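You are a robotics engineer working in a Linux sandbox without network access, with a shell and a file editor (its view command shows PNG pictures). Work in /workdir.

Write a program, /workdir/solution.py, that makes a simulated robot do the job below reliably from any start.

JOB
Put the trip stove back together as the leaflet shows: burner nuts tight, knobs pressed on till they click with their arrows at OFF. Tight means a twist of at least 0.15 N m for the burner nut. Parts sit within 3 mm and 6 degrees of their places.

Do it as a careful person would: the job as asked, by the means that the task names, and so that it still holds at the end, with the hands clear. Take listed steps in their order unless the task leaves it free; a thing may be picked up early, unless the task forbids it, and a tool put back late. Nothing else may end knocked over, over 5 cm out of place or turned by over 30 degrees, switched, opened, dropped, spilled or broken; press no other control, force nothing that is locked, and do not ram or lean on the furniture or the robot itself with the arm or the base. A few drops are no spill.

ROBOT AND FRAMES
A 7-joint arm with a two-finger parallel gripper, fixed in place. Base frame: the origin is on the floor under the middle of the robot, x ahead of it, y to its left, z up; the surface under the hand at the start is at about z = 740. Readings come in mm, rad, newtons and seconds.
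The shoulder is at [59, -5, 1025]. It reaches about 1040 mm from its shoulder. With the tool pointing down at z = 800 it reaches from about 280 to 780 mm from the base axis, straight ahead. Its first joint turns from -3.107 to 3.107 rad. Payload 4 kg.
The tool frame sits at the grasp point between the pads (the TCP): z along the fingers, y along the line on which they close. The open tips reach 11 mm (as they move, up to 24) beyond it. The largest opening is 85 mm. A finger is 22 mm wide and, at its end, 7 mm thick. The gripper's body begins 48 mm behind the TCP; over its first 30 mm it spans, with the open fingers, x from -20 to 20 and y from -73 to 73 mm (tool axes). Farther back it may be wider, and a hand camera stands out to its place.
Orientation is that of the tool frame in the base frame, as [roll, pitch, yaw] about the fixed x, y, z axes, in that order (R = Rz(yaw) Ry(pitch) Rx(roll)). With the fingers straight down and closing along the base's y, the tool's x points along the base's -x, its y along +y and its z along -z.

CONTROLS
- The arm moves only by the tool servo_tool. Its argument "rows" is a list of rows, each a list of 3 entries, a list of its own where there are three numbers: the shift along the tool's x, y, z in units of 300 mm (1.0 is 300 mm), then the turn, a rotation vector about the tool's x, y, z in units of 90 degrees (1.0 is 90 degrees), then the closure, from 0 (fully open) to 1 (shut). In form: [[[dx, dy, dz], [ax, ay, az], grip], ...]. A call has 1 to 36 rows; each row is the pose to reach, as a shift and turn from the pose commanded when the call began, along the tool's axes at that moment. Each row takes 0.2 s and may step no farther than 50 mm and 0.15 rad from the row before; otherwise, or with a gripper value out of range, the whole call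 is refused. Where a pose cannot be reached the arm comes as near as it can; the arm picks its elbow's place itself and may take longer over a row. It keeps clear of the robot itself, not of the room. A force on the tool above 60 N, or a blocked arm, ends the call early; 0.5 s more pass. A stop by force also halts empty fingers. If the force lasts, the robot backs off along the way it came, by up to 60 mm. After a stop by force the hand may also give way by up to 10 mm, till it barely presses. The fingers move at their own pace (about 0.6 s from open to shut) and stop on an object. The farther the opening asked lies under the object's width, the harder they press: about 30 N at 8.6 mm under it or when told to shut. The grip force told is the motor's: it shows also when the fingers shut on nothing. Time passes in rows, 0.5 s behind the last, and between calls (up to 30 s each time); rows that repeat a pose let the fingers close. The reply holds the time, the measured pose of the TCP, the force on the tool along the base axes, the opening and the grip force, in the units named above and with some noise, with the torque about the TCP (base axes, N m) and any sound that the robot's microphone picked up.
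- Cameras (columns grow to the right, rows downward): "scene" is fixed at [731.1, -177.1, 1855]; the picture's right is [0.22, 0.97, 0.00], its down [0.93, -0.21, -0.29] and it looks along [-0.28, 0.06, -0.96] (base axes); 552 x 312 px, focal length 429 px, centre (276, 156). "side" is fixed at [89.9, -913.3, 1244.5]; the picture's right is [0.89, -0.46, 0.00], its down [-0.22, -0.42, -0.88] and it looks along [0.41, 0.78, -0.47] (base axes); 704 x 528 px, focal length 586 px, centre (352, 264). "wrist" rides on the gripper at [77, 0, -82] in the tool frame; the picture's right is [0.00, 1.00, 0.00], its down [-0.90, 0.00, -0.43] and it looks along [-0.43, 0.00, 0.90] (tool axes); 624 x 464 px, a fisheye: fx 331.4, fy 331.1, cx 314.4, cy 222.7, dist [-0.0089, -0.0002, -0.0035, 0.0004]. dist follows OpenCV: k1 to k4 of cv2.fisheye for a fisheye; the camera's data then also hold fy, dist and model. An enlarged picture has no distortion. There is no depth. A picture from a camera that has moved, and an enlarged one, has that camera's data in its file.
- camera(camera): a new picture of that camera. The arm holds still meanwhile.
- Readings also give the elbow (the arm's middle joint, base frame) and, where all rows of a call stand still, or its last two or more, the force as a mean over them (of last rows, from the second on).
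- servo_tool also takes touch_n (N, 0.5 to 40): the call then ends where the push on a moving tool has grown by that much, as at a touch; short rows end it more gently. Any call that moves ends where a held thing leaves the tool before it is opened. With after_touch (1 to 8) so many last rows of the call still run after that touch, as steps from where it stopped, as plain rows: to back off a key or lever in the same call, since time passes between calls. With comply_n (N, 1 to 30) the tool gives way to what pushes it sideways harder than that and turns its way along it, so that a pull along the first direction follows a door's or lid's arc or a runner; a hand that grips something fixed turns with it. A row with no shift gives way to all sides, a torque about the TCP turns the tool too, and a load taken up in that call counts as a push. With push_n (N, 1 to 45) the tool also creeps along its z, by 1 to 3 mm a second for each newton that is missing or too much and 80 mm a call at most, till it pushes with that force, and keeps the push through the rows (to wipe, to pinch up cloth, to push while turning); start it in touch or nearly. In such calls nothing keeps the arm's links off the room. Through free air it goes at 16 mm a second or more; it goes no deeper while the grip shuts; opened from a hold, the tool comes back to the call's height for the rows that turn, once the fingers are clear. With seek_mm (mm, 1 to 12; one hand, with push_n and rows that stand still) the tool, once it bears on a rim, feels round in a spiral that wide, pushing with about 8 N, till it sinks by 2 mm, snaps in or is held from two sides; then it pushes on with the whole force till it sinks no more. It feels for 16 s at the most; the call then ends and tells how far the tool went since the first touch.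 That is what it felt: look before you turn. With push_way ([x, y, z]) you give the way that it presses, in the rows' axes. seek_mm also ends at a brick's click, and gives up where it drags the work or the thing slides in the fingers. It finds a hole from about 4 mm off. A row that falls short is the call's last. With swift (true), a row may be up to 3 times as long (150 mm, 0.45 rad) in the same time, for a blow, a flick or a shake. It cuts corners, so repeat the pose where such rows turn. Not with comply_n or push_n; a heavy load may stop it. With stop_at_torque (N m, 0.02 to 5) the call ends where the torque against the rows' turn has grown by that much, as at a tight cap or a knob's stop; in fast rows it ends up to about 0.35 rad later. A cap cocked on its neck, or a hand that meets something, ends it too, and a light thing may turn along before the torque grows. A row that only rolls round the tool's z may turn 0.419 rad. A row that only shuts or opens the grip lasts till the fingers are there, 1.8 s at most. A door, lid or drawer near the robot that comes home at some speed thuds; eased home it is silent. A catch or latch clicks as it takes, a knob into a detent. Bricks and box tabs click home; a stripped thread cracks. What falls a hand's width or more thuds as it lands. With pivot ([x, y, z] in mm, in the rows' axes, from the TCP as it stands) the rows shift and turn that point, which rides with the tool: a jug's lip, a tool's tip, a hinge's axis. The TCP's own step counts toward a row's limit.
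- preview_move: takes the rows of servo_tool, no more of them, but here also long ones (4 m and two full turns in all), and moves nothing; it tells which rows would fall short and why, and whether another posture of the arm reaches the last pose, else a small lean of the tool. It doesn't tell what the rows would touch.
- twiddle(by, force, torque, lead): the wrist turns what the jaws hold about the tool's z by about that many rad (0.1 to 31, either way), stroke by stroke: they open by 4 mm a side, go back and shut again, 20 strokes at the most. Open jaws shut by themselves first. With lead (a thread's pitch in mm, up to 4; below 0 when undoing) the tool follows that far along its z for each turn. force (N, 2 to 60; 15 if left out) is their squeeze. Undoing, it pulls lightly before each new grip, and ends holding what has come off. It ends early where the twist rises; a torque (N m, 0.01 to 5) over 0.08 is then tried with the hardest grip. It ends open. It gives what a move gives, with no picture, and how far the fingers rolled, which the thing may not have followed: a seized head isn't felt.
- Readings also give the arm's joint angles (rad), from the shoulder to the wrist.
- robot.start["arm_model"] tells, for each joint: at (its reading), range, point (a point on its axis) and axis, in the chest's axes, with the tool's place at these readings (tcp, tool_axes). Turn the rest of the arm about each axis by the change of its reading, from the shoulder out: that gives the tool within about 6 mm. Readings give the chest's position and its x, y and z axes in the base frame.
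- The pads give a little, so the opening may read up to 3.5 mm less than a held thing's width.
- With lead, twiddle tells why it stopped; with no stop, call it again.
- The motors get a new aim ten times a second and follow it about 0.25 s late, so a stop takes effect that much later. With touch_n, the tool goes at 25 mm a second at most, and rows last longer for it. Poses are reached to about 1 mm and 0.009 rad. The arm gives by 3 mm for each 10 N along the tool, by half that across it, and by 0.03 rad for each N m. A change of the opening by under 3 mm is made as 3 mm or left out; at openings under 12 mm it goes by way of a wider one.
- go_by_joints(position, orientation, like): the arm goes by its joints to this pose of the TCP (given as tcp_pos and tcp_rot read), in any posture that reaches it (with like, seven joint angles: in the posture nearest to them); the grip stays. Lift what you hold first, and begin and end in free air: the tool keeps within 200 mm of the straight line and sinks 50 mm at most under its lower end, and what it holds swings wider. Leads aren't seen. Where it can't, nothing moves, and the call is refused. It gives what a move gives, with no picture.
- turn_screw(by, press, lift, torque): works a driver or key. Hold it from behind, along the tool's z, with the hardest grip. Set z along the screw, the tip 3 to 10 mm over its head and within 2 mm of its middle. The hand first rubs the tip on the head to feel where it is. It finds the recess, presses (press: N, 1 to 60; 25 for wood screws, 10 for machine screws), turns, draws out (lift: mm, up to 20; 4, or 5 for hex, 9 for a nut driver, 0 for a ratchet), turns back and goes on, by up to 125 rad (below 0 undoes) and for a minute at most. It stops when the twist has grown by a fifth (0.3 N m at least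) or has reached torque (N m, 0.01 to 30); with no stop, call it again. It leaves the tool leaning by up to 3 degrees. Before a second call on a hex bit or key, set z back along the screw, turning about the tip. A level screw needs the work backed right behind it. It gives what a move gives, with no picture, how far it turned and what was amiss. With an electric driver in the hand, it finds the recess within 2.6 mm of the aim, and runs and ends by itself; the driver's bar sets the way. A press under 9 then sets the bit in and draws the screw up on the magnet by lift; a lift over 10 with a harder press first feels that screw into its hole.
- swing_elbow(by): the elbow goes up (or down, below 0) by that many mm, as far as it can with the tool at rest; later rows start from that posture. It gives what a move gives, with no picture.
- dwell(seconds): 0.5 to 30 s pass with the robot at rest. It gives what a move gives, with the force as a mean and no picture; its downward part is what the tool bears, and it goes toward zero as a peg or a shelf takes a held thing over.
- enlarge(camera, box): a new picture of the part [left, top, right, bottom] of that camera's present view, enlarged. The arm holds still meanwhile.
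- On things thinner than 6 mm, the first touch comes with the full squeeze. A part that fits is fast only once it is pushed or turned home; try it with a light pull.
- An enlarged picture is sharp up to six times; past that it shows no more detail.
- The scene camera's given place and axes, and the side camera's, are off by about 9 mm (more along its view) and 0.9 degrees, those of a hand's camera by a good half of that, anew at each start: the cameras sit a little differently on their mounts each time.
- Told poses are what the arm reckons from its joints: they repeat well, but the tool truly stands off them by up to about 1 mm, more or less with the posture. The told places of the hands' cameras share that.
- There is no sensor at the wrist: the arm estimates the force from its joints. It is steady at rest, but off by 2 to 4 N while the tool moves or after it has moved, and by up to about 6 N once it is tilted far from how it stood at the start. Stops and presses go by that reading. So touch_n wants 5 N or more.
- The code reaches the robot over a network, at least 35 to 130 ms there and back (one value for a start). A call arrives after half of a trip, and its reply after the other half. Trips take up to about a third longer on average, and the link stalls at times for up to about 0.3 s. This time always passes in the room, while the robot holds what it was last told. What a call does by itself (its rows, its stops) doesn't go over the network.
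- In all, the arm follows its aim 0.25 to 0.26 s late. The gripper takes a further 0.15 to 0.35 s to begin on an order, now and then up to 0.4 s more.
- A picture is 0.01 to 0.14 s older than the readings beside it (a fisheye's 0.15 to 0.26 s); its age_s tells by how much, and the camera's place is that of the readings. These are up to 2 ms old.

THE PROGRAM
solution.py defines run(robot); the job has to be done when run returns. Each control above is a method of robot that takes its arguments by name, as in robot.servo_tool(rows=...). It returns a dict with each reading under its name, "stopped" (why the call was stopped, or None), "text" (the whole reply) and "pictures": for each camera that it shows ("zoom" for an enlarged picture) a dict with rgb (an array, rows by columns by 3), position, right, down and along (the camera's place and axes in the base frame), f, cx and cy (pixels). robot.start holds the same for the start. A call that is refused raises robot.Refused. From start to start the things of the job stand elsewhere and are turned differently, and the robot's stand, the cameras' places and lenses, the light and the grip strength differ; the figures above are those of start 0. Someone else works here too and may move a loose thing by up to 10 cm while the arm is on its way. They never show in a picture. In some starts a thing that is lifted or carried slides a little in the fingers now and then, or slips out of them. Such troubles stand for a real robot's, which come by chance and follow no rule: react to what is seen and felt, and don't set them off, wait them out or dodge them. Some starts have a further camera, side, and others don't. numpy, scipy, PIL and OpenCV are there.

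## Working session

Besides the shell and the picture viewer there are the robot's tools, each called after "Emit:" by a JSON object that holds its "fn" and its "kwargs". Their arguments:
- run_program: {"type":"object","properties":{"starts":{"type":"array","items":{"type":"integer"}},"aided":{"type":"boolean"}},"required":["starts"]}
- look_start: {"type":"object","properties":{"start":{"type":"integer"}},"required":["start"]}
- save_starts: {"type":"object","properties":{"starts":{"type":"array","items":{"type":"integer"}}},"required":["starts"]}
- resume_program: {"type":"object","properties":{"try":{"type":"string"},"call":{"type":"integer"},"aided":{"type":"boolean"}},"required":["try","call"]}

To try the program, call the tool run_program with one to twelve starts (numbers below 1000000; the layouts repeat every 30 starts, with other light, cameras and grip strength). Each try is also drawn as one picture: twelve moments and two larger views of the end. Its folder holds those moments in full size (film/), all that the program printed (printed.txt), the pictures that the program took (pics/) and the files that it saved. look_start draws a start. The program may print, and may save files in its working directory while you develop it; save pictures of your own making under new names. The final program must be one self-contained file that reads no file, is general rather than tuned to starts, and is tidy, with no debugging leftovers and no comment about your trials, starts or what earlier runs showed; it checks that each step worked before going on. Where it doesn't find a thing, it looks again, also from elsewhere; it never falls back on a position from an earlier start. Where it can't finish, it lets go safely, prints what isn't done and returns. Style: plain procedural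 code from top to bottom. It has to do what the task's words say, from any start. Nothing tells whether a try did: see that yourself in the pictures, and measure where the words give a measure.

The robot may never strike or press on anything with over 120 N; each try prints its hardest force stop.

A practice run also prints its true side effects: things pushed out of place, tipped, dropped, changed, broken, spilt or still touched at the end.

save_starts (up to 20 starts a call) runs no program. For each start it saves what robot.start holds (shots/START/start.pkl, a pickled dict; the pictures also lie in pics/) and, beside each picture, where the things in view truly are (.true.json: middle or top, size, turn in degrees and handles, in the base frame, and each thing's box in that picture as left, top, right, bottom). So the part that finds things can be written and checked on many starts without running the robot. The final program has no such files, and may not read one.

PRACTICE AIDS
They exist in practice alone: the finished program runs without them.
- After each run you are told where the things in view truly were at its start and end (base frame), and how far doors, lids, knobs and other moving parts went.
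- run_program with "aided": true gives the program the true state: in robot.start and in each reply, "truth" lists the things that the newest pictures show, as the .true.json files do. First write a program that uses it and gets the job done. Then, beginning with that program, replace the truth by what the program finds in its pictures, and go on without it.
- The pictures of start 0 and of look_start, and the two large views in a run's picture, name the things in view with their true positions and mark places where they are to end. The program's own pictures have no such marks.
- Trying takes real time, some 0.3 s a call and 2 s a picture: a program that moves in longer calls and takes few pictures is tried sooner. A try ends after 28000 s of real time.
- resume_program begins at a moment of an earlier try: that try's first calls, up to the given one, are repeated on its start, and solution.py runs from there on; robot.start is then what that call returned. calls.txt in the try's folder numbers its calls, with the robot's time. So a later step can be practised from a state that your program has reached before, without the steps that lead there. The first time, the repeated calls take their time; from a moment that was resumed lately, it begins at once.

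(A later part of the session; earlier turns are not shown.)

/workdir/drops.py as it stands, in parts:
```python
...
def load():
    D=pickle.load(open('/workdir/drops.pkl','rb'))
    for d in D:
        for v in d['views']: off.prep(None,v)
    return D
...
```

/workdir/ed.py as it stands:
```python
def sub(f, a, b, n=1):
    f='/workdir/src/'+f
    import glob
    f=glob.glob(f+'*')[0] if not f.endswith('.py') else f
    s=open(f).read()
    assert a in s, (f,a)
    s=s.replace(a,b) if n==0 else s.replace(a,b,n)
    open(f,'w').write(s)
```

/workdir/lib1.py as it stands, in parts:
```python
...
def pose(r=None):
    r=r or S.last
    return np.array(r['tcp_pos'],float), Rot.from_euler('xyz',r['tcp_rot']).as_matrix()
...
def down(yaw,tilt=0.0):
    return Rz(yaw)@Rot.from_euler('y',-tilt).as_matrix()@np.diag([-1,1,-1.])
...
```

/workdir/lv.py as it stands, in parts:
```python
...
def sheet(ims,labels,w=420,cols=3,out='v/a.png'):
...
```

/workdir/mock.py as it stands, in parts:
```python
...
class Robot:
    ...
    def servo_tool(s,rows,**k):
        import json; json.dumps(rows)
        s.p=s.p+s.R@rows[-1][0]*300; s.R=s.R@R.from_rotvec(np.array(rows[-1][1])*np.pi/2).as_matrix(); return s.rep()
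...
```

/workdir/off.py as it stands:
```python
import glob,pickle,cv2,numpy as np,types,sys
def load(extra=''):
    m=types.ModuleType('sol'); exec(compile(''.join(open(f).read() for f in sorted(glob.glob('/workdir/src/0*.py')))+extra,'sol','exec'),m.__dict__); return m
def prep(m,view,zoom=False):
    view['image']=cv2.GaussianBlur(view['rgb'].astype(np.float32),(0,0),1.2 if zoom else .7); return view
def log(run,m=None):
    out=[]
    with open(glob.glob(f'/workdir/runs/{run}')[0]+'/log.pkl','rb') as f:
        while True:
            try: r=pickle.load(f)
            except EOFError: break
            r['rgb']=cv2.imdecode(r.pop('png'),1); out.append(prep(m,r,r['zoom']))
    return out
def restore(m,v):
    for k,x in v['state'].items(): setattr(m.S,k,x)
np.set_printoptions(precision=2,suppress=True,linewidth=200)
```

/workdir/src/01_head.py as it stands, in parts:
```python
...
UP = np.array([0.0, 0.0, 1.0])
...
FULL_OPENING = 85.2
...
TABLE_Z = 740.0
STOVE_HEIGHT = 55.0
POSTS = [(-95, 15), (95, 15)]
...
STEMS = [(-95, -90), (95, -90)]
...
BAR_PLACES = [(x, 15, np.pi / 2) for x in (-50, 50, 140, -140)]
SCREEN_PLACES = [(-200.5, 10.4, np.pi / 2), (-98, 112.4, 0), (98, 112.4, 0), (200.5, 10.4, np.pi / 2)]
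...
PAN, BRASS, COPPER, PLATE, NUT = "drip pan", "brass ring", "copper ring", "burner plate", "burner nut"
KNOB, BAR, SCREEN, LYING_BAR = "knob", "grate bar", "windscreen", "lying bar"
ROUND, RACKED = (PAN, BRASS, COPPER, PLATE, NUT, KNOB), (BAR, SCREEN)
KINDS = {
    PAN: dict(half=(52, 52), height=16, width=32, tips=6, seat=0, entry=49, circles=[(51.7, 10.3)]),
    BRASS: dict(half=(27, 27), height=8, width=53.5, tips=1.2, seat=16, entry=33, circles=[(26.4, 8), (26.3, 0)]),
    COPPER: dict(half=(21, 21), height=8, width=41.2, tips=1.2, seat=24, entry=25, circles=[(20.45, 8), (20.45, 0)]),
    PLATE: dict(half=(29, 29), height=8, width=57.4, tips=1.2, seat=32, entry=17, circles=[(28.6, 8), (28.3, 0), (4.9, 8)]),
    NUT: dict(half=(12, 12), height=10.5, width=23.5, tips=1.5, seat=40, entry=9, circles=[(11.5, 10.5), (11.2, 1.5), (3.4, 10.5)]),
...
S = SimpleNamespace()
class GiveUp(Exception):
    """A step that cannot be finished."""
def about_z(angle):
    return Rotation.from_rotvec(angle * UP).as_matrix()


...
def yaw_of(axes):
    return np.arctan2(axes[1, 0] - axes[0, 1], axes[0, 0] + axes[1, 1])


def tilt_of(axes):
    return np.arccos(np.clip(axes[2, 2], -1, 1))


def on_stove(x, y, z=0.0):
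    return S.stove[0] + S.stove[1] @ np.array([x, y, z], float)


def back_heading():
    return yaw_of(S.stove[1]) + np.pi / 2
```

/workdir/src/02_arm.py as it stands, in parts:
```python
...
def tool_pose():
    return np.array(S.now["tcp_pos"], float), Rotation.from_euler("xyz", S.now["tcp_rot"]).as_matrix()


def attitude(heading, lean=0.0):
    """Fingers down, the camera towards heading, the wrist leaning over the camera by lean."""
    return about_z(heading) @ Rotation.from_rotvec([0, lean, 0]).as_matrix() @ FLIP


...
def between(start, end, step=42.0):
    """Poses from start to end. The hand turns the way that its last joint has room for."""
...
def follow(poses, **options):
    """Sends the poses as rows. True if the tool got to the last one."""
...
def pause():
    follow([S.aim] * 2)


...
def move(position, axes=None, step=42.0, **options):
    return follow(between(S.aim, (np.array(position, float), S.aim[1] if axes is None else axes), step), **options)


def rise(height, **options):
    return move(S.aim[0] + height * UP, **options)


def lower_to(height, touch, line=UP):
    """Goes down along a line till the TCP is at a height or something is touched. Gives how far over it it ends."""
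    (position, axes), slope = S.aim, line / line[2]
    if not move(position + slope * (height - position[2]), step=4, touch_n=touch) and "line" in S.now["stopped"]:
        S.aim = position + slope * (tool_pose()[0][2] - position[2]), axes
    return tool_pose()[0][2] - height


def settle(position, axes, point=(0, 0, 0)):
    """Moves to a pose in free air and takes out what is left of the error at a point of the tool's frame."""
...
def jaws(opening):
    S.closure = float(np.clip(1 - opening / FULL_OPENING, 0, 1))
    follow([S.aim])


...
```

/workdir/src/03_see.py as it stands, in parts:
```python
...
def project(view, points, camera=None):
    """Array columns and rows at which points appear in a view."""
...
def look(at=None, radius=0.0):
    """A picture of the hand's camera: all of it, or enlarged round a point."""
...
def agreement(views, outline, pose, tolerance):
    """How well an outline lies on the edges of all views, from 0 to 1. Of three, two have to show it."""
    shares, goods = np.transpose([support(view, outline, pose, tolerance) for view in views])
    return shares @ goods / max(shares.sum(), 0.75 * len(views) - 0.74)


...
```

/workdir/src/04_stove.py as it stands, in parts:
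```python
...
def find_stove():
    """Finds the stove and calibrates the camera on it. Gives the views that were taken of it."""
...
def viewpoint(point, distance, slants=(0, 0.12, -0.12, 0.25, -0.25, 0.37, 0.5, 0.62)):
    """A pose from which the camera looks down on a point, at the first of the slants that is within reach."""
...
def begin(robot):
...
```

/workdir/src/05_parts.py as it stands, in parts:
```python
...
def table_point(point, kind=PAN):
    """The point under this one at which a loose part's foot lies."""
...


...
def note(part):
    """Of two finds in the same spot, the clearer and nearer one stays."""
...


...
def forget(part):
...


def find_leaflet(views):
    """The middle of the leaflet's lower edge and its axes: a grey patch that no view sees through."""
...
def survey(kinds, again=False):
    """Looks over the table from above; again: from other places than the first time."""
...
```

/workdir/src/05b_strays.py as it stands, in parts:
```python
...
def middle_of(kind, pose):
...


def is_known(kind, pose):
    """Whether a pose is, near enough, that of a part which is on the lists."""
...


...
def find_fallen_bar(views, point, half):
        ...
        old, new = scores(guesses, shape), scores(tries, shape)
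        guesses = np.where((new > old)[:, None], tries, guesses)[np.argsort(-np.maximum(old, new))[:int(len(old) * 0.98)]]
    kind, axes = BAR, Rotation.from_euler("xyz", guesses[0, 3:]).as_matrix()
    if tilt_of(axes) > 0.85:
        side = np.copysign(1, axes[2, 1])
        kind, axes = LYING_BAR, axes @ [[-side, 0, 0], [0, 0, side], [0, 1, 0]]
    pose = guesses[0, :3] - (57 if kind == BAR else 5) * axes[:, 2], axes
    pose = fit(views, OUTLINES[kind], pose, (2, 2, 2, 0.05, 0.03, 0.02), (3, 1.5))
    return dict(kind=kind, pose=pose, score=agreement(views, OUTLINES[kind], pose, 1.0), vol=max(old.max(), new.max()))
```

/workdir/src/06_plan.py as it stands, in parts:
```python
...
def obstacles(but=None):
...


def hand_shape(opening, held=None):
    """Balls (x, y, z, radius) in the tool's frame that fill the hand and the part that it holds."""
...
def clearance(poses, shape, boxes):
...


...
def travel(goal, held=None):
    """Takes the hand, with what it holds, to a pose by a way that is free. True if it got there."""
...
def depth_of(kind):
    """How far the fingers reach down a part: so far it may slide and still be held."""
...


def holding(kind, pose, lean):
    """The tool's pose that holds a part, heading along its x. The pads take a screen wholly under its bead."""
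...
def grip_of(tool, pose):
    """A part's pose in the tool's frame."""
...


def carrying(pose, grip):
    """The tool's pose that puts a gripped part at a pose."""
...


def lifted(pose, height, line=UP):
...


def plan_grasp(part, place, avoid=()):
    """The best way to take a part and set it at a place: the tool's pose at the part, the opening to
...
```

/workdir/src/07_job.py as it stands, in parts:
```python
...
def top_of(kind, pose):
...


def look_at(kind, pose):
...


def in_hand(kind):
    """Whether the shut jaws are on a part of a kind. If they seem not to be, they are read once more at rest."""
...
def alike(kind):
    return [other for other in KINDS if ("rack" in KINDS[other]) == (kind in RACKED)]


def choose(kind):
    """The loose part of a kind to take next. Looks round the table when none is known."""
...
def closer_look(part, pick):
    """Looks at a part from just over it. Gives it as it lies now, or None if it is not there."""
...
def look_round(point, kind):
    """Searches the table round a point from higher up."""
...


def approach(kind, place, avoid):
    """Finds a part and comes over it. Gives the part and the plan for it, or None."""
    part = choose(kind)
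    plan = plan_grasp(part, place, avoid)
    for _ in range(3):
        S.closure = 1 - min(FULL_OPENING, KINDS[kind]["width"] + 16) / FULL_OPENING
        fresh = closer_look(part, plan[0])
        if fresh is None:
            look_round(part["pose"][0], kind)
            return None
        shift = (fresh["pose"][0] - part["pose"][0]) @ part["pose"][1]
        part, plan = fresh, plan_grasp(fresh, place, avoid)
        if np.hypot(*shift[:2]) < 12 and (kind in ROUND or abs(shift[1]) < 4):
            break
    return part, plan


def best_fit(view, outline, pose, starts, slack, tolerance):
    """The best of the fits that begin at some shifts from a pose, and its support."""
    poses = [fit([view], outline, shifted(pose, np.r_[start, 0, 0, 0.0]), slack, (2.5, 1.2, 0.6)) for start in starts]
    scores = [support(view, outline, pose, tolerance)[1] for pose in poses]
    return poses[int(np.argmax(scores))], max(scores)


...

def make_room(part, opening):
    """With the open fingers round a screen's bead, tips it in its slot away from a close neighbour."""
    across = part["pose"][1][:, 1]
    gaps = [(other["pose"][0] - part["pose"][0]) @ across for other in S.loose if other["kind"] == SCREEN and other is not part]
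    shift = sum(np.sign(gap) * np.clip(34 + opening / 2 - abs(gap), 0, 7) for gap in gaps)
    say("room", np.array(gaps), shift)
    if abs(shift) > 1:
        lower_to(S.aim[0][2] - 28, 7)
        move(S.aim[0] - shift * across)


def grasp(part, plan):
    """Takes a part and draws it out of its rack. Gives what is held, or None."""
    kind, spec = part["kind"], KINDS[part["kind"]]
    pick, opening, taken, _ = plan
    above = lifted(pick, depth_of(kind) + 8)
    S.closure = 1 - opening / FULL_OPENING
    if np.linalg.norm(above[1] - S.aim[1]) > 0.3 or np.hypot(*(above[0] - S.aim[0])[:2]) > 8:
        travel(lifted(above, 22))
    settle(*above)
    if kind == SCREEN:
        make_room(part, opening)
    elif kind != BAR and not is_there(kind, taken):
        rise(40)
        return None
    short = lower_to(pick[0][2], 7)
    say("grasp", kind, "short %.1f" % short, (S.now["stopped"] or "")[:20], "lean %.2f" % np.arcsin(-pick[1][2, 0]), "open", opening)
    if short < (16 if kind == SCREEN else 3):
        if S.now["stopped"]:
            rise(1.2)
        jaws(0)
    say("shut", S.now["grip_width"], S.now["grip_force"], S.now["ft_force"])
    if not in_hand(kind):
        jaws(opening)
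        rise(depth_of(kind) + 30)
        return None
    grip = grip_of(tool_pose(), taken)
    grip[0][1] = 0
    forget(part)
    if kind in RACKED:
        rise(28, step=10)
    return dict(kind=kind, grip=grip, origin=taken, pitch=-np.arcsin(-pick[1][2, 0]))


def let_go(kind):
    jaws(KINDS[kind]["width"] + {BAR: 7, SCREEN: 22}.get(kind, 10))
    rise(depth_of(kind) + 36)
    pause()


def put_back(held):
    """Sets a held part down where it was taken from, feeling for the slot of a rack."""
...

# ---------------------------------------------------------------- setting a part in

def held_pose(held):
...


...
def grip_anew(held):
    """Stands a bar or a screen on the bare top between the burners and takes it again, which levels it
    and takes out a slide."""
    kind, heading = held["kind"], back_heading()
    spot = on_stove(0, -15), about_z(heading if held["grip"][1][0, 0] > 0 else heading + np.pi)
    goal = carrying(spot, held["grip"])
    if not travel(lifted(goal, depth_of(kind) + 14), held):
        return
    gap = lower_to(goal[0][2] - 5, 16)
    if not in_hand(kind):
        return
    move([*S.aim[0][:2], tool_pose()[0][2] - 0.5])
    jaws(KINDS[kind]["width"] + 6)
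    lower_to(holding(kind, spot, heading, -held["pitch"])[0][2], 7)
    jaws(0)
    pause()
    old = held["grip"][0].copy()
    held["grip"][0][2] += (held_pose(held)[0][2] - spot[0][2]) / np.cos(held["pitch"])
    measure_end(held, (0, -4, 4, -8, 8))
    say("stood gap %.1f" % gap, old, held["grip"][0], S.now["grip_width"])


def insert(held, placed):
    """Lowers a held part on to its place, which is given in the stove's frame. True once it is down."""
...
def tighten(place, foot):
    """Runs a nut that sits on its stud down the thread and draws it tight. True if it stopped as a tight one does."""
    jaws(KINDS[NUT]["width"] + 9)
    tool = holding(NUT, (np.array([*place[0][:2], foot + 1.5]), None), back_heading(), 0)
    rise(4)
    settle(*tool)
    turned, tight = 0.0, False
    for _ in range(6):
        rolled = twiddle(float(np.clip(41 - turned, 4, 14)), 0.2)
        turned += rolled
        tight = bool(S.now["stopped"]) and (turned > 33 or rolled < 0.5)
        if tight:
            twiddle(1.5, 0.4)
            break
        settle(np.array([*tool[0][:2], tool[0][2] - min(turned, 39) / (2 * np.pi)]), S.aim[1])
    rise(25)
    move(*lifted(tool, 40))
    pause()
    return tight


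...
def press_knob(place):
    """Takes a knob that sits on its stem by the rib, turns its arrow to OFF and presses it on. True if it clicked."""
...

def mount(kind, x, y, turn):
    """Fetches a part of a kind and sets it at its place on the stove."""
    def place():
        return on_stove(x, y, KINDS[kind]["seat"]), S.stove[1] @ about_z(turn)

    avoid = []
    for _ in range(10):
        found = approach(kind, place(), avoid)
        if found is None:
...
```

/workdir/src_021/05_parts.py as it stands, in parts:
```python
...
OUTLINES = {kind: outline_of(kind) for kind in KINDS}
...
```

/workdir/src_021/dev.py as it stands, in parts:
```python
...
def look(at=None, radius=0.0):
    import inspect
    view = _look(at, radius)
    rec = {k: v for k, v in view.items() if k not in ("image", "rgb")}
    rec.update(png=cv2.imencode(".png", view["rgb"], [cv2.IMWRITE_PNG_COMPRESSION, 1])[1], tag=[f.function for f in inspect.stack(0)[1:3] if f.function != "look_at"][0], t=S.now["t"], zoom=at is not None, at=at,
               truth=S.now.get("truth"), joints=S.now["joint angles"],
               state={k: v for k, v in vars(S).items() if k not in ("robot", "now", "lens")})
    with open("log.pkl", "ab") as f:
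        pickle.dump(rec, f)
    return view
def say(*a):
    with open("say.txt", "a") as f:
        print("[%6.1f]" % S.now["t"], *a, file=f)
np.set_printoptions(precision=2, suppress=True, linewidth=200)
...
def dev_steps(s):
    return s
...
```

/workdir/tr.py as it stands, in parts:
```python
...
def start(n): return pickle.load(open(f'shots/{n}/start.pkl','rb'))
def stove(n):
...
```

View /workdir/v/a.png

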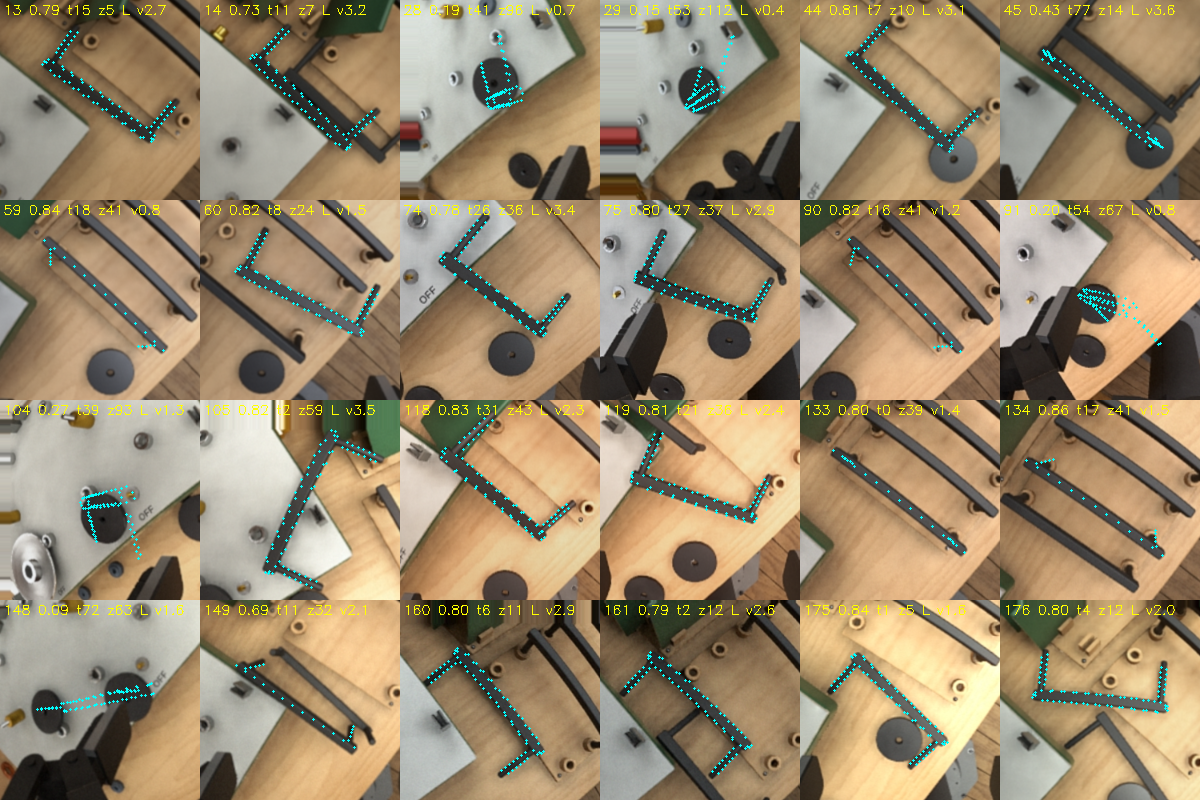

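```bash
cd /workdir && python3 - <<'EOF'
from ed import sub
sub('05b','''    return dict(kind=kind, pose=pose, score=agreement(views, OUTLINES[kind], pose, 1.0), vol=max(old.max(), new.max()))
''','''    score = agreement(views, OUTLINES[kind], pose, 1.0)
    return dict(kind=kind, pose=pose, score=score) if score > 0.55 and not is_known(kind, pose) else None
''')
s=open('src/07_job.py').read()
a=s.index('# ---------------------------------------------------------------- setting a part in')
take,rest=s[:a].rstrip('\n')+'\n','\n\n'+s[a:]
b=rest.index('def mount(')
open('src/07_take.py','w').write(take)
open('src/08_set.py','w').write(rest[:b].rstrip('\n')+'\n')
import os; os.remove('src/07_job.py')

sub('07_','''    return [other for other in KINDS if ("rack" in KINDS[other]) == (kind in RACKED)]''','''    return RACKED if kind in RACKED else ROUND''')
s=open('src/07_take.py').read()
a=s.index('def best_fit'); b=s.index('def make_room')
s=s[:a]+'''def look_about(point, distance, radius=0.0):
    """Three views of a point: from either side and from the robot's. With a radius, they are enlarged."""
    shape, boxes, views = hand_shape(FULL_OPENING), obstacles(), []
    S.closure = 0.0
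    for side in (-0.37, 0, 0.37):
        slants = {} if side else dict(slants=(0.3, 0.2, 0.45, 0.1, 0.6, -0.1, -0.25))
        poses = [viewpoint(point, distance + more, **slants) for more in (0, 30, 60, 100)]
        poses = [lifted(pose, side * distance, pose[1][:, 1]) for pose in poses]
        travel(min(poses, key=lambda pose: max(0, 25 - clearance([pose], shape, boxes))))
        views.append(look(point, radius) if radius else look())
    return views


def seen_near(kind, pose, thorough=False):
    """The pose of a part that stands at about a pose, or None. thorough: judged from three sides."""
    starts = [(0, y, 0) for y in ((0, -3, 3) if kind in RACKED else (0,))]
    if thorough:
        views = look_about(top_of(kind, pose), 220, KINDS[kind]["half"][0] * 1.15 + 10)
        starts += [(0, y, z) for y, z in ((0, 4), (-6, 0), (6, 0))]
        slack = (2, 2, 3, 0, 0.02, 0.02) if kind in RACKED else (2, 2, 3, 0.03, 0.03, 0)
    else:
        views = [look_at(kind, pose)]
        slack = (2, 2, 0, 0, 0, 0.01) if kind in RACKED else (2, 2, 1, 0, 0, 0)
    seen, score = best_fit(views, OUTLINES[kind], pose, starts, slack, 0.8 if thorough else 0.6)
    say("there", kind, thorough, grip_of(pose, seen)[0], "%.2f" % score)
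    return seen if score > (0.55 if thorough else 0.4) else None


def is_there(kind, pose, thorough=False):
    """Looks whether a part stands at a pose. A screen may lean in its slot."""
    seen = seen_near(kind, pose, thorough)
    return seen is not None and (abs(grip_of(pose, seen)[0]) < [3, 6 if kind == SCREEN else 3, 3.5]).all()


'''+s[b:]
a=s.index('def grasp(')
s=s[:a]+'''def grasp(part, plan):
    """Takes a part and draws it out of its rack. Gives what is held, or None."""
    kind, fallen = part["kind"], "fallen" in part
    pick, opening, taken, placed = plan
    line = taken[1][:, 2]
    above = lifted(pick, depth_of(kind) + 8, line)
    S.closure = 1 - opening / FULL_OPENING
    if np.linalg.norm(above[1] - S.aim[1]) > 0.3 or np.hypot(*(above[0] - S.aim[0])[:2]) > 8:
        travel(lifted(above, 22, line))
    settle(*above)
    if kind == SCREEN and not fallen:
        make_room(part, opening)
    elif kind in ROUND and not fallen and not is_there(kind, taken):
        rise(40)
        return None
    short = lower_to(pick[0][2], 7, line)
    say("grasp", kind, "short %.1f" % short, (S.now["stopped"] or "")[:20], "lean %.2f" % -np.arcsin(pick[1][:, 0] @ line), "open", opening, "FALLEN" * fallen)
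    if short < (16 if kind == SCREEN else 3 + 2 * fallen):
        if S.now["stopped"]:
            rise(1.2)
        jaws(0)
    say("shut", S.now["grip_width"], S.now["grip_force"], S.now["ft_force"])
    if not in_hand(kind):
        jaws(opening)
        move(*lifted(S.aim, depth_of(kind) + 30, line))
        return None
    grip = grip_of(tool_pose(), taken)
    grip[0][1] = 0
    forget(part)
    if kind not in ROUND or fallen:
        rise(28, step=10)
    S.held = dict(kind=kind, grip=grip, pitch=np.arcsin(pick[1][:, 0] @ line), fallen=fallen,
                  origin=part.get("origin", taken), placed=grip_of(S.stove, placed))
    return S.held


def let_go(kind):
    jaws(KINDS[kind]["width"] + {BAR: 7, SCREEN: 22}.get(kind, 10))
    rise(depth_of(kind) + 36)
    pause()
    S.held = None


def set_down(held, pose):
    """Sets a held part down on the table, or in its rack, where it feels for a screen's slot."""
    kind, (position, axes) = held["kind"], pose
    for y in (0, 3.5, -3.5, 0) if kind == SCREEN else (0,):
        goal = carrying((position + y * axes[:, 1], axes), held["grip"])
        if not travel(lifted(goal, depth_of(kind) + 30), held) and not in_hand(kind):
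            break
        settle(*lifted(goal, depth_of(kind) + 25))
        if lower_to(goal[0][2] - 5, 8) < 9:
            break
    let_go(kind)


def fetch(kind, place, avoid):
    """Finds a loose part and takes it. Gives what is held, or None."""
    part = choose(kind)
    plan = plan_grasp(part, place, avoid)
    for _ in range(3):
        S.closure = 1 - min(FULL_OPENING, KINDS[kind]["width"] + 16) / FULL_OPENING
        fresh = closer_look(part, plan[0])
        if fresh is None:
            look_round(part["pose"][0], kind)
            return None
        shift = (fresh["pose"][0] - part["pose"][0]) @ part["pose"][1]
        part, plan = fresh, plan_grasp(fresh, place, avoid)
        if np.hypot(*shift[:2]) < 12 and (kind in ROUND or abs(shift[1]) < 4):
            break
    avoid.append(yaw_of(plan[2][1]))
    return grasp(part, plan)
'''
a=s.index('def approach'); b=s.index('def look_about')
s=s[:a]+s[b:]
open('src/07_take.py','w').write(s)

sub('08_','best_fit(view, ','best_fit([view], ',0)
sub('08_','holding(kind, spot, heading, -held["pitch"])','holding(kind, spot, -held["pitch"])')
sub('08_','''holding(NUT, (np.array([*place[0][:2], foot + 1.5]), None), back_heading(), 0)''','''holding(NUT, (np.array([*place[0][:2], foot + 1.5]), about_z(back_heading())), 0)''')
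EOF
cat > src/09_job.py <<'EOF'


# ---------------------------------------------------------------- putting a fallen part right

def find_fallen(kind, points):
    """Searches round one point after another for a part that is on no list, and takes a closer look at it."""
    find = {BAR: find_fallen_bar, SCREEN: find_fallen_screen}.get(kind, partial(find_fallen_round, kind))
    for point in points:
        part = find(look_about(table_point(point) + 40 * UP, 280), point, 190)
        say("search", kind, point, part)
        if part is not None:
            middle = middle_of(part["kind"], part["pose"])
            return find(look_about(middle, 220, KINDS[kind]["half"][0] + 45), middle, 25) or part
    return None


def stand_up(part):
    """Takes a bar that lies with its legs to the left, turns the hand on its side and so stands the bar
    in the last pair of sockets. True if it has let go of it there."""
    x, y, turn = BAR_PLACES[-1]
    taken = part["pose"][0], part["pose"][1] @ about_z(np.pi)
    held = grasp(part, (holding(LYING_BAR, taken, -0.2), 28, taken, taken))
    if held is None:
        return False
    for shift in ((0, 0), (2.5, 0), (-2.5, 0), (0, 2.5), (0, -2.5), (5, 0), (-5, 0)):
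        standing = on_stove(x + 5 + shift[0], y + shift[1], 57), S.stove[1] @ [[0, 0, -1], [1, 0, 0], [0, -1, 0]]
        goal = carrying(standing, held["grip"])
        if shift == (0, 0) and not travel(lifted(goal, 45), held) or not in_hand(LYING_BAR):
            break
        settle(*lifted(goal, 24), held["grip"][0] + held["grip"][1] @ [0, 57, 5])
        say("standing", grip_of(standing, held_pose(held))[0], np.degrees(Rotation.from_matrix(grip_of(standing, held_pose(held))[1]).as_rotvec()), S.now["joint angles"])
        short = lower_to(goal[0][2] + 5, 10)
        say("stand", shift, short, S.now["ft_force"], S.now["stopped"])
        if short < 3 and in_hand(LYING_BAR):
            jaws(24)
            move(*lifted(S.aim, -45, S.aim[1][:, 2]), step=15)
            rise(120)
            S.held = None
            return True
        rise(16, step=8)
    if in_hand(LYING_BAR):
        set_down(held, taken)
    else:
        rise(120)
    return False


def stands_again(kind, pose):
    """Looks whether a bar or a screen stands in the cups or the slot at a pose, and lists it as loose if so."""
    seen = seen_near(kind, pose, thorough=True)
    if seen is None or abs(seen[0][2] - pose[0][2]) > 5:
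        return False
    S.loose.append(dict(kind=kind, pose=(np.array([*seen[0][:2], pose[0][2]]), about_z(yaw_of(seen[1]))), score=9, distance=0))
    return True


def recover(kind, origin, place):
    """Searches for a part that has gone astray and sets it where it can be taken as before. A bar or a
    screen that stood askew is kept in the hand and given back."""
    point, avoid = tool_pose()[0], []
    lay_by = on_stove(-330, -20, -STOVE_HEIGHT), S.stove[1] @ about_z(-np.pi / 2)
    if kind in RACKED and np.hypot(*(point - origin[0])[:2]) < 170 and stands_again(kind, origin):
        return None
    for _ in range(9):
        part = find_fallen(kind, [point, (point + origin[0]) / 2, origin[0], on_stove(0, 0)])
        if part is None:
            return None
        position, axes = part["pose"]
        flat = position[2] < table_point(position)[2] + 3 and tilt_of(axes) < 0.2
        say("FALLEN", part["kind"], grip_of(S.stove, part["pose"])[0], "tilt %.0f" % np.degrees(tilt_of(axes)), "score %.2f" % part["score"], flat)
        if flat:
            part["pose"] = table_point(position), about_z(yaw_of(axes))
        if flat and kind in ROUND:
            note(dict(part, distance=200))
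            return None
        part.update(fallen=True, origin=origin)
        offset, turn = grip_of(lay_by, part["pose"])
        if flat and kind == BAR and np.linalg.norm(offset) < 70 and abs(yaw_of(turn)) < 0.7:
            stood = stand_up(part)
            point = tool_pose()[0]
            if stood and stands_again(BAR, place_of(BAR, BAR_PLACES[-1])):
                return None
            continue
        plan = plan_grasp(part, origin if kind in ROUND else place if part["kind"] in RACKED else lay_by, avoid)
        held = grasp(part, plan)
        if held is None:
            avoid.append(yaw_of(plan[2][1]))
        elif part["kind"] in RACKED:
            return held
        else:
            set_down(held, plan[3])
        point = tool_pose()[0]
    return None


# ---------------------------------------------------------------- the job

def place_of(kind, spot):
    return on_stove(*spot[:2], KINDS[kind]["seat"]), S.stove[1] @ about_z(spot[2])


def fasten(kind, place, gap):
    """Tightens a nut or presses a knob on; the other parts just sit. gap: how far over its seat the part is."""
    return tighten(place, gap) if kind == NUT else press_knob(place) if kind == KNOB else True


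def mount(kind, spot):
    """Fetches a part of a kind, sets it at its spot on the stove and makes sure that it is there."""
    held, avoid = None, []
    for _ in range(12):
        held = held or fetch(kind, place_of(kind, spot), avoid)
        if held is None:
            continue
        gap = insert(held)
        if gap is None and in_hand(kind):
            say("STUCK", kind, S.now["stopped"])
            set_down(held, held["origin"])
        else:
            if gap is None: say("LOST", kind, S.now["stopped"])
            let_go(kind)
        point, place = tool_pose()[0], place_of(kind, spot)
        done = gap is not None and fasten(kind, place, gap) and (kind in ROUND or gap < 2.5) and is_there(kind, place)
        if not done and np.hypot(*(point - place[0])[:2]) < 120:
            say("NOT SEATED", kind)
            done = is_there(kind, place, thorough=True) and fasten(kind, place, 0)
        if done:
            S.mounted.append(dict(kind=kind, pose=place))
            return
        held, avoid = recover(kind, held["origin"], place, point), []
    raise GiveUp(f"a {kind} could not be mounted")


def steps():
    """The leaflet's steps in their order: a kind of part and its spot on the stove (x, y, turn)."""
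    burners = [(kind, (x, y, np.pi / 2)) for kind in (PAN, BRASS, COPPER, PLATE, NUT) for x, y in POSTS[::-1]]
    return (burners + [(KNOB, (x, y, np.pi / 2)) for x, y in STEMS[::-1]]
            + [(BAR, spot) for spot in BAR_PLACES] + [(SCREEN, spot) for spot in SCREEN_PLACES])


def withdraw():
    """Puts down what is still held and takes the hand clear."""
    if S.held is not None and in_hand(S.held["kind"]):
        set_down(S.held, S.held["origin"])
    rise(max(0.0, TABLE_Z + 260 - S.aim[0][2]))
    jaws(FULL_OPENING)


def run(robot):
    begin(robot)
    to_do = dev_steps(steps())
    try:
        views = find_stove()
        say("stove", S.stove[0], np.degrees(yaw_of(S.stove[1])), S.fix[:3], np.degrees(S.fix[3:]))
        S.leaflet = (on_stove(0, 140, -STOVE_HEIGHT), S.stove[1]), 330
        find_leaflet(views + survey(ROUND + RACKED))
        say("found", {kind: sum(part["kind"] == kind for part in S.loose) for kind in KINDS})
        while to_do:
            mount(*to_do[0])
            to_do.pop(0)
        print("The stove is put together.")
    except (GiveUp, robot.Refused) as reason:
        print(f"Stopped: {reason}.\nNot mounted: " + ", ".join(kind for kind, _ in to_do))
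    withdraw()
EOF
python3 - <<'EOF'
from ed import sub
sub('09_','def recover(kind, origin, place):','def recover(kind, origin, place, point):')
sub('09_','''    point, avoid = tool_pose()[0], []
    lay_by =''','''    avoid = []
    lay_by =''')
sub('09_','"""Searches for a part that has gone astray and sets it where it can be taken as before. A bar or a\n    screen that stood askew','"""Searches for a part that has gone astray near a point and sets it where it can be taken as before.\n    A bar or a screen that stood askew')
sub('01_','from types import','from functools import partial\nfrom types import')
sub('04_','S.fix, S.stove, S.loose, S.mounted = np.zeros(6), None, [], []','S.fix, S.stove, S.loose, S.mounted, S.held = np.zeros(6), None, [], [], None')
sub('08_','''def insert(held, placed):
    """Lowers a held part on to its place, which is given in the stove's frame. True once it is down."""
    kind, racked = held["kind"], held["kind"] in RACKED
''','''def insert(held):
    """Lowers a held part on to its place. Gives how far over its seat it has come to rest, or None if it
    does not go in or has left the hand."""
    kind, racked, placed = held["kind"], held["kind"] in RACKED, held["placed"]
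''')
sub('08_','(attempt or kind == SCREEN','(attempt or held["fallen"] or kind == SCREEN')
sub('08_','''            return False
        if not arrived''','''            return None
        if not arrived''')
sub('08_','''            return False
        if gap < {NUT: 7.5, BAR: 2.5, SCREEN: 2.5}.get(kind, 5):
            return True
        rise(entry + 10, step=10)
    return False
''','''            return None
        if gap < {NUT: 7.5, BAR: 9, SCREEN: 15}.get(kind, 5):
            return gap
        rise(entry + 10, step=10)
    return None
''')
sub('08_','''def tighten(place, foot):
    """Runs a nut that sits on its stud down the thread and draws it tight. True if it stopped as a tight one does."""
    jaws(KINDS[NUT]["width"] + 9)
    tool = holding(NUT, (np.array([*place[0][:2], foot + 1.5]), about_z(back_heading())), 0)
    rise(4)
    settle(*tool)
''','''def tighten(place, gap):
    """Runs a nut that sits on its stud down the thread and draws it tight. True if it stopped as a tight one does."""
    S.closure = 1 - (KINDS[NUT]["width"] + 9) / FULL_OPENING
    tool = holding(NUT, (place[0] + (gap + 1.5) * UP, about_z(back_heading())), 0)
    travel(lifted(tool, 30))
    settle(*lifted(tool, 14))
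    settle(*tool)
''')
sub('08_','''    let_go(KNOB)
    for _ in range(6):
        S.closure = 1 - 22 / FULL_OPENING
        follow(between(S.aim, (down + 30 * UP, attitude(off))) + [(down + 30 * UP, attitude(off))] * 2)
''','''    for _ in range(6):
        S.closure = 1 - 22 / FULL_OPENING
        travel((down + 30 * UP, attitude(off)))
''')
EOF
grep -h "twiddle\|insert burner nut\|seek" runs/019_start{0,13,4}/say.txt | cut -c1-260; grep -h "insert knob\|press\|arrow\|rib" runs/019_start{0,13}/say.txt | cut -c1-200
```

```text
[ 288.0] insert burner nut (0, 0) gap 5.6 [0.72 0.06] [2.4, -1.3, 1.1] 23.2 stopped in row 7: th
[ 350.9] twiddle 14.0 0.2 [459.1, -195.1, 865.0] [-3.14, -0.003, -1.447]  | fingers rolled: 13.998 | strokes: 6
[ 414.6] twiddle 14.0 0.2 [459.2, -194.9, 862.3] [-3.124, -0.007, -2.885]  | fingers rolled: 13.998 | strokes: 6
[ 470.3] twiddle 13.004000000000001 0.2 [459.5, -195.0, 861.6] [-3.124, 0.0, 3.113]  | fingers rolled: 9.617 | strokes: 5 | stopped: the twist at the wrist rose to the torque asked for
[ 486.1] twiddle 1.5 0.4 [458.9, -195.5, 861.5] [-3.127, 0.005, 2.665]  | fingers rolled: 1.501 | strokes: 2
[ 511.2] insert burner nut (0, 0) gap 5.7 [-0.28 -0.07] [1.3, -2.6, -0.2] 23.2 stopped in row 7: th
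[ 576.8] twiddle 14.0 0.2 [461.3, -6.0, 864.8] [3.129, 0.0, -1.452]  | fingers rolled: 13.998 | strokes: 6
[ 637.4] twiddle 14.0 0.2 [461.5, -5.3, 863.1] [3.135, -0.016, -2.887]  | fingers rolled: 13.998 | strokes: 6
[ 691.9] twiddle 13.004000000000001 0.2 [461.4, -5.7, 860.4] [3.12, -0.009, -2.632]  | fingers rolled: 9.634 | strokes: 5 | stopped: the twist at the wrist rose to the torque asked for
[ 707.5] twiddle 1.5 0.4 [461.2, -5.7, 860.6] [3.122, -0.018, -3.079]  | fingers rolled: 1.501 | strokes: 2
[ 338.2] insert burner nut (0, 0) gap 5.9 [0.34 0.43] [0.5, 0.4, 0.7] 23.7 stopped in row 7: th
[ 401.7] twiddle 14.0 0.2 [447.9, -55.9, 865.4] [3.14, -0.002, -1.469]  | fingers rolled: 13.998 | strokes: 6
[ 462.2] twiddle 14.0 0.2 [448.2, -56.0, 862.5] [3.131, -0.014, -2.903]  | fingers rolled: 13.998 | strokes: 6
[ 516.8] twiddle 13.004000000000001 0.2 [448.0, -56.2, 862.3] [3.127, -0.016, -2.709]  | fingers rolled: 9.809 | strokes: 5 | stopped: the twist at the wrist rose to the torque asked for
[ 533.0] twiddle 1.5 0.4 [448.7, -56.0, 862.4] [3.135, -0.022, 3.131]  | fingers rolled: 1.501 | strokes: 2
[ 572.5] insert burner nut (0, 0) gap 6.1 [0.6  0.35] [1.6, -1.7, 1.1] 23.9 stopped in row 6: th
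[ 640.0] twiddle 14.0 0.2 [454.5, 134.8, 865.2] [-3.131, 0.01, -1.473]  | fingers rolled: 13.998 | strokes: 6
[ 701.9] twiddle 14.0 0.2 [454.6, 133.9, 864.2] [3.14, 0.012, -2.911]  | fingers rolled: 13.998 | strokes: 6
[ 767.9] twiddle 13.004000000000001 0.2 [454.6, 134.1, 861.6] [-3.135, -0.005, -0.524]  | fingers rolled: 10.158 | strokes: 6 | stopped: the twist at the wrist rose to the torque asked for
[ 777.7] twiddle 1.5 0.4 [454.9, 134.4, 861.5] [-3.133, 0.007, -2.016]  | fingers rolled: 1.501 | strokes: 2
[ 310.4] insert burner nut (0, 0) gap 5.4 [ 0.32 -0.21] [1.0, 0.5, -0.3] 23.5 stopped in row 7: th
[ 373.1] twiddle 14.0 0.2 [494.8, -238.8, 865.7] [3.129, 0.003, -1.466]  | fingers rolled: 13.998 | strokes: 6
[ 436.6] twiddle 14.0 0.2 [494.8, -239.7, 863.9] [3.123, -0.012, -2.902]  | fingers rolled: 13.998 | strokes: 6
[ 494.9] twiddle 13.004000000000001 0.2 [495.7, -239.4, 861.5] [3.119, -0.014, -3.044]  | fingers rolled: 9.442 | strokes: 5 | stopped: the twist at the wrist rose to the torque asked for
[ 512.6] twiddle 1.5 0.4 [494.6, -239.8, 861.2] [3.115, -0.018, 3.052]  | fingers rolled: 1.222 | strokes: 2 | stopped: the twist at the wrist rose to the torque asked for
[ 537.9] insert burner nut (0, 0) gap 5.7 [ 0.54 -0.28] [2.0, 1.1, -1.2] 23.5 stopped in row 7: th
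[ 602.6] twiddle 14.0 0.2 [500.6, -49.3, 866.2] [-3.141, -0.002, -1.459]  | fingers rolled: 13.998 | strokes: 6
[ 662.7] twiddle 14.0 0.2 [500.8, -49.1, 863.7] [-3.126, 0.002, -2.897]  | fingers rolled: 13.998 | strokes: 6
[ 717.6] twiddle 13.004000000000001 0.2 [499.9, -49.4, 861.5] [-3.128, -0.012, -2.625]  | fingers rolled: 9.634 | strokes: 5 | stopped: the twist at the wrist rose to the torque asked for
[ 741.2] twiddle 1.5 0.4 [500.4, -49.2, 861.6] [-3.131, -0.004, -3.049]  | fingers rolled: 1.065 | strokes: 3 | stopped: the twist at the wrist rose to the torque asked for
[ 739.4] insert knob (0, 0) gap 1.9 [ 0.16 -0.53] [1.2, -2.0, 2.3] 33.2 stopped in row 12: t
[ 745.0] arrow 0.8
[ 751.0] rib 10.0 [ 0.25  0.17 -0.31] [0.1, -1.6, -0.5]
[ 753.6] press 12 [ 0.55 -0.23 -0.81] [-2.8, 0.1, 11.9] []
[ 755.4] press 24 [ 0.05  0.07 -2.01] [-3.9, 1.2, 22.5] [': snap']
[ 759.5] arrow -0.2
[ 782.6] insert knob (0, 0) gap 1.6 [-0.27  0.19] [0.7, -0.5, 0.2] 34.0 stopped in row 12: t
[ 786.9] arrow 1.0
[ 790.6] rib 10.0 [0.14 0.38 0.09] [1.3, -1.6, 0.7]
[ 793.2] press 12 [ 0.54  0.38 -0.11] [-0.7, -1.2, 11.6] []
[ 795.0] press 24 [ 0.24 -0.02 -1.11] [-3.6, -0.2, 24.6] [': snap']
[ 798.5] arrow -0.1
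[ 810.6] insert knob (0, 0) gap 1.5 [ 0.37 -0.07] [0.5, -0.1, 0.5] 33.6 stopped in row 12: t
[ 816.0] arrow 1.1
[ 823.4] rib 9.9 [-0.6   0.01 -0.08] [0.2, -1.4, -0.1]
[ 826.0] press 12 [-0.4   0.11 -0.38] [-1.8, -1.2, 11.4] []
[ 827.9] press 24 [-0.8   0.41 -1.48] [-4.2, -0.8, 23.7] [': snap']
[ 831.6] arrow -0.4
[ 856.6] insert knob (0, 0) gap 1.7 [-0.02  0.14] [1.7, -0.9, 0.7] 34.0 stopped in row 12: t
[ 861.3] arrow 0.2
[ 866.2] rib 9.9 [ 0.37  0.63 -0.08] [2.0, -2.0, 1.2]
[ 868.9] press 12 [ 0.57  0.83 -0.28] [0.3, -2.6, 11.5] []
[ 870.7] press 24 [ 0.57  0.53 -1.28] [-0.7, -4.9, 24.4] [': snap']
[ 874.6] arrow -0.1
```

```bash
cd /workdir && python3 - <<'EOF'
from ed import sub
sub('06_','np.vstack([rim, rim / 2])','np.vstack([rim, -rim, rim / 2])')
EOF
cat > x27.py <<'EOF'
import drops,off,lv,sys,numpy as np,cv2
M=drops.M; D=drops.load()
ims,ls=[],[]
for i,d in enumerate(D):
    if d['kind']==M.SCREEN:
        v=d['views'][0]; off.restore(M,v); t=d['truth']
        c=np.array(t['centre']) if t else d['point']
        u=M.project(v,c); ims.append(cv2.getRectSubPix(v['rgb'],(330,330),tuple(map(float,u)))); ls.append('%d k%d t%s z%s'%(i,d['k'],t and t['tilt'],t and t['centre'][2]-740))
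lv.sheet(ims,ls,w=220,cols=6)
EOF
python3 x27.py
```

```text
(no output)
```

View /workdir/v/a.png

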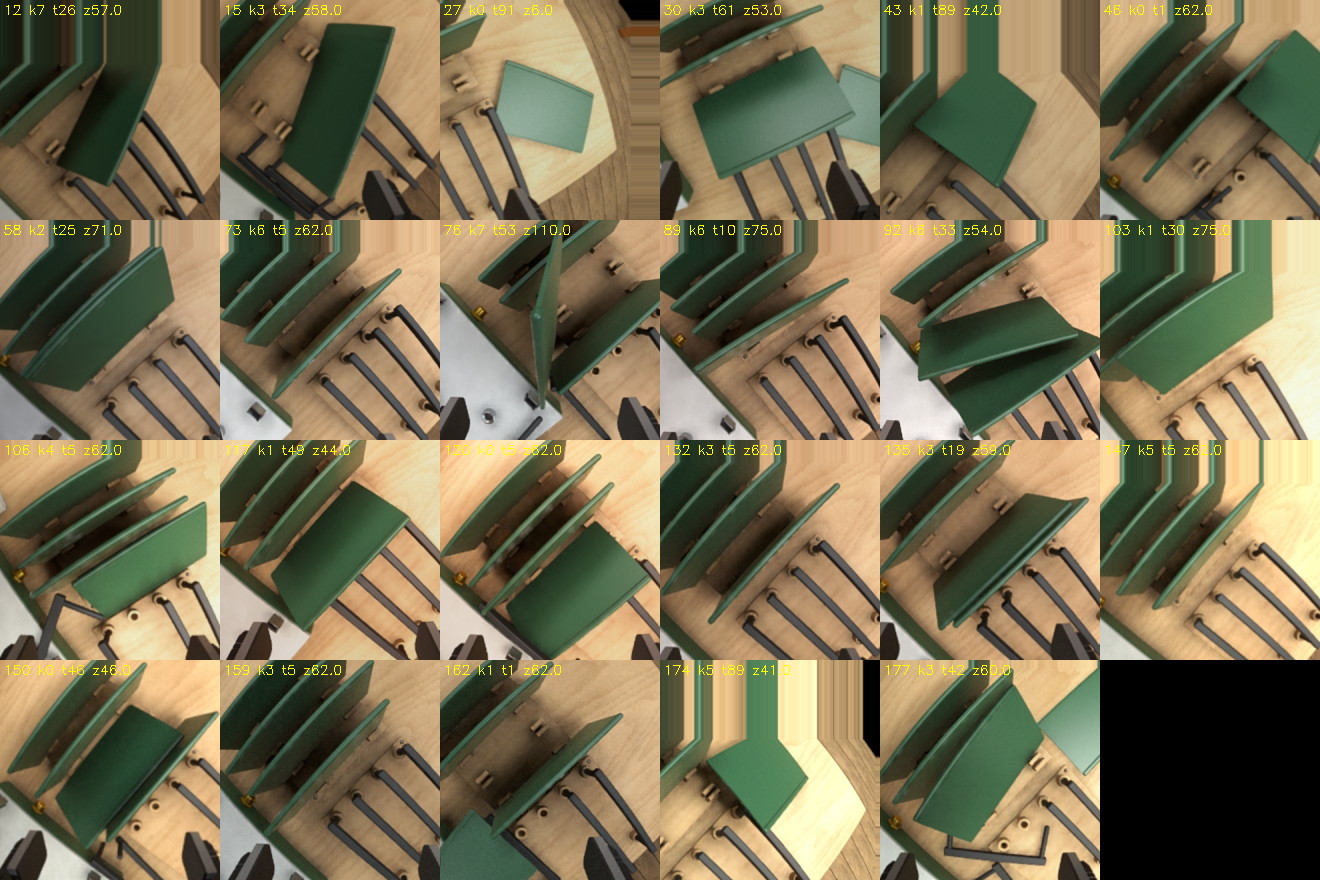

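```bash
cd /workdir && python3 - <<'EOF'
from ed import sub
sub('09_','''    find = {BAR: find_fallen_bar, SCREEN: find_fallen_screen}.get(kind, partial(find_fallen_round, kind))
''','''    find = find_fallen_bar if kind == BAR else partial(find_fallen_round, kind)
''')
sub('09_','''    for _ in range(9):
        part = find_fallen''','''    for _ in range(0 if kind == SCREEN else 9):
        part = find_fallen''')
sub('dev.py','if f.function != "look_at"','if f.function not in ("look_at", "look_about")')
sub('dev.py','inspect.stack(0)[1:3]','inspect.stack(0)[1:4]')
sub('dev.py','''    with open("say.txt", "a") as f:
''','''    if a and str(a[0]) in ("LOST", "STUCK", "NOT SEATED", "ASTRAY", "FALLEN", "DROP", "stand"):
        print("[%6.1f]" % S.now["t"], *[str(x)[:40] for x in a])
    with open("say.txt", "a") as f:
''')
EOF
cat > src/t6.py <<'EOF'
_follow = follow
DROP = []
def follow(poses, **options):
    if DROP and len(poses) > 6 and not options:
        k, width = DROP.pop()
        k = min(k, len(poses) - 3)
        batch = poses[:k + 3]
        origin, axes = S.aim
        rows = [[list((p - origin) @ axes / 300), list(Rotation.from_matrix(axes.T @ a).as_rotvec() / (np.pi / 2)),
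                 S.closure if i < k else 1 - (width + 9) / FULL_OPENING] for i, (p, a) in enumerate(batch)]
        S.now = S.robot.servo_tool(rows=rows)
        S.closure = rows[-1][2]
        S.aim = batch[-1]
        say("DROP", k)
        return False
    return _follow(poses, **options)
_insert = insert
TRIED = set()
def insert(held):
    n = len(S.mounted)
    rng = np.random.default_rng(n + int(abs(S.robot.start["pictures"]["wrist"]["rgb"].astype(int).sum())))
    if n not in TRIED and dev_drop(n, held["kind"], rng):
        TRIED.add(n)
        DROP.append((int(rng.integers(2, 12)), KINDS[held["kind"]]["width"]))
    return _insert(held)
def dev_drop(n, kind, rng):
    return n in (1, 2)
def dev_steps(s):
    return s[:2] + s[12:13]
EOF
cat src/0*.py src/dev.py src/t6.py > solution.py; python3 -m pyflakes solution.py 2>&1 | head; python3 -c "import solution"; cat mock.py | head -30
```

```text
python3.13: No module named pyflakes
# smoke test: kinematic robot that always returns the start picture
import tr,numpy as np,runpy,sys,os
from scipy.spatial.transform import Rotation as R
class Robot:
    class Refused(Exception): pass
    def __init__(s,n): s.start=tr.start(n); s.p=np.array(s.start['tcp_pos']); s.R=R.from_euler('xyz',s.start['tcp_rot']).as_matrix()
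    def rep(s): return dict({k:v for k,v in s.start.items()},tcp_pos=s.p.tolist(),tcp_rot=R.from_matrix(s.R).as_euler('xyz').tolist(),**{'joint angles':[0]*7})
    def servo_tool(s,rows,**k):
        import json; json.dumps(rows)
        s.p=s.p+s.R@rows[-1][0]*300; s.R=s.R@R.from_rotvec(np.array(rows[-1][1])*np.pi/2).as_matrix(); return s.rep()
    def go_by_joints(s,position,orientation,like): s.p=np.array(position); s.R=R.from_euler('xyz',orientation).as_matrix(); return s.rep()
    def camera(s,camera): return {'pictures':s.start['pictures']}
    def enlarge(s,camera,box): return {'pictures':{'zoom':s.start['pictures']['wrist']}}
r=Robot(0); os.makedirs('/tmp/m',exist_ok=True); g=runpy.run_path('solution.py'); os.chdir('/tmp/m'); g['run'](r)
```

```bash
cd /workdir && cat > lint.py <<'EOF'
import ast,sys,builtins,symtable
src=open(sys.argv[1] if len(sys.argv)>1 else 'solution.py').read()
top=symtable.symtable(src,'s','exec')
defined={s.get_name() for s in top.get_symbols() if s.is_assigned() or s.is_imported() or s.is_namespace()}
used=set()
def walk(t):
    for s in t.get_symbols():
        if s.is_referenced() and (s.is_global() or t is top): used.add(s.get_name())
        if t is not top and s.is_local() and not s.is_referenced() and s.get_name() not in('_',) and not any(s.get_name() in [f.get_name() for f in c.get_symbols() if f.is_free()] for c in t.get_children()): print('unused local',t.get_name(),s.get_name())
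    for c in t.get_children(): walk(c)
walk(top)
print('undefined',[n for n in used-defined if not hasattr(builtins,n)]); print('unused',defined-used)
print('long',[i+1 for i,l in enumerate(src.split('\n')) if len(l)>125 and 'say(' not in l])
EOF
python3 lint.py
```

```text
unused local follow origin
unused local follow axes
unused local genexpr .0
unused local genexpr .0
unused local genexpr .0
unused local fit outline
unused local errors moved
unused local genexpr .0
unused local agreement outline
unused local agreement pose
unused local agreement tolerance
unused local best_fit views
unused local best_fit outline
unused local best_fit pose
unused local best_fit slack
unused local best_fit tolerance
unused local errors fix
unused local errors stove
unused local outline_of width
unused local outline_of z
unused local genexpr .0
unused local find_kind field
unused local genexpr .0
unused local genexpr .0
unused local genexpr .0
unused local genexpr .0
unused local forget part
unused local genexpr .0
unused local genexpr .0
unused local genexpr .0
unused local genexpr .0
unused local obstacles but
unused local ball_places shape
unused local travel x
unused local travel z
unused local travel axes
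unused local travel margin
unused local genexpr .0
unused local genexpr .0
unused local genexpr .0
unused local look_about distance
unused local look_about slants
unused local genexpr .0
unused local stand_up turn
unused local genexpr .0
unused local genexpr .0
unused local R Refused
unused local R start
unused local R __getattr__
unused local __getattr__ self
unused local dev_force kind
unused local dev_force attempt
unused local follow width
unused local follow origin
unused local follow axes
unused local dev_drop kind
unused local dev_drop rng
undefined []
unused {'outline_of', 'DEVLOG', 'time', 'run'}
long [56, 410, 762, 764, 794, 989, 1006, 1078, 1226, 1378, 1499]
```

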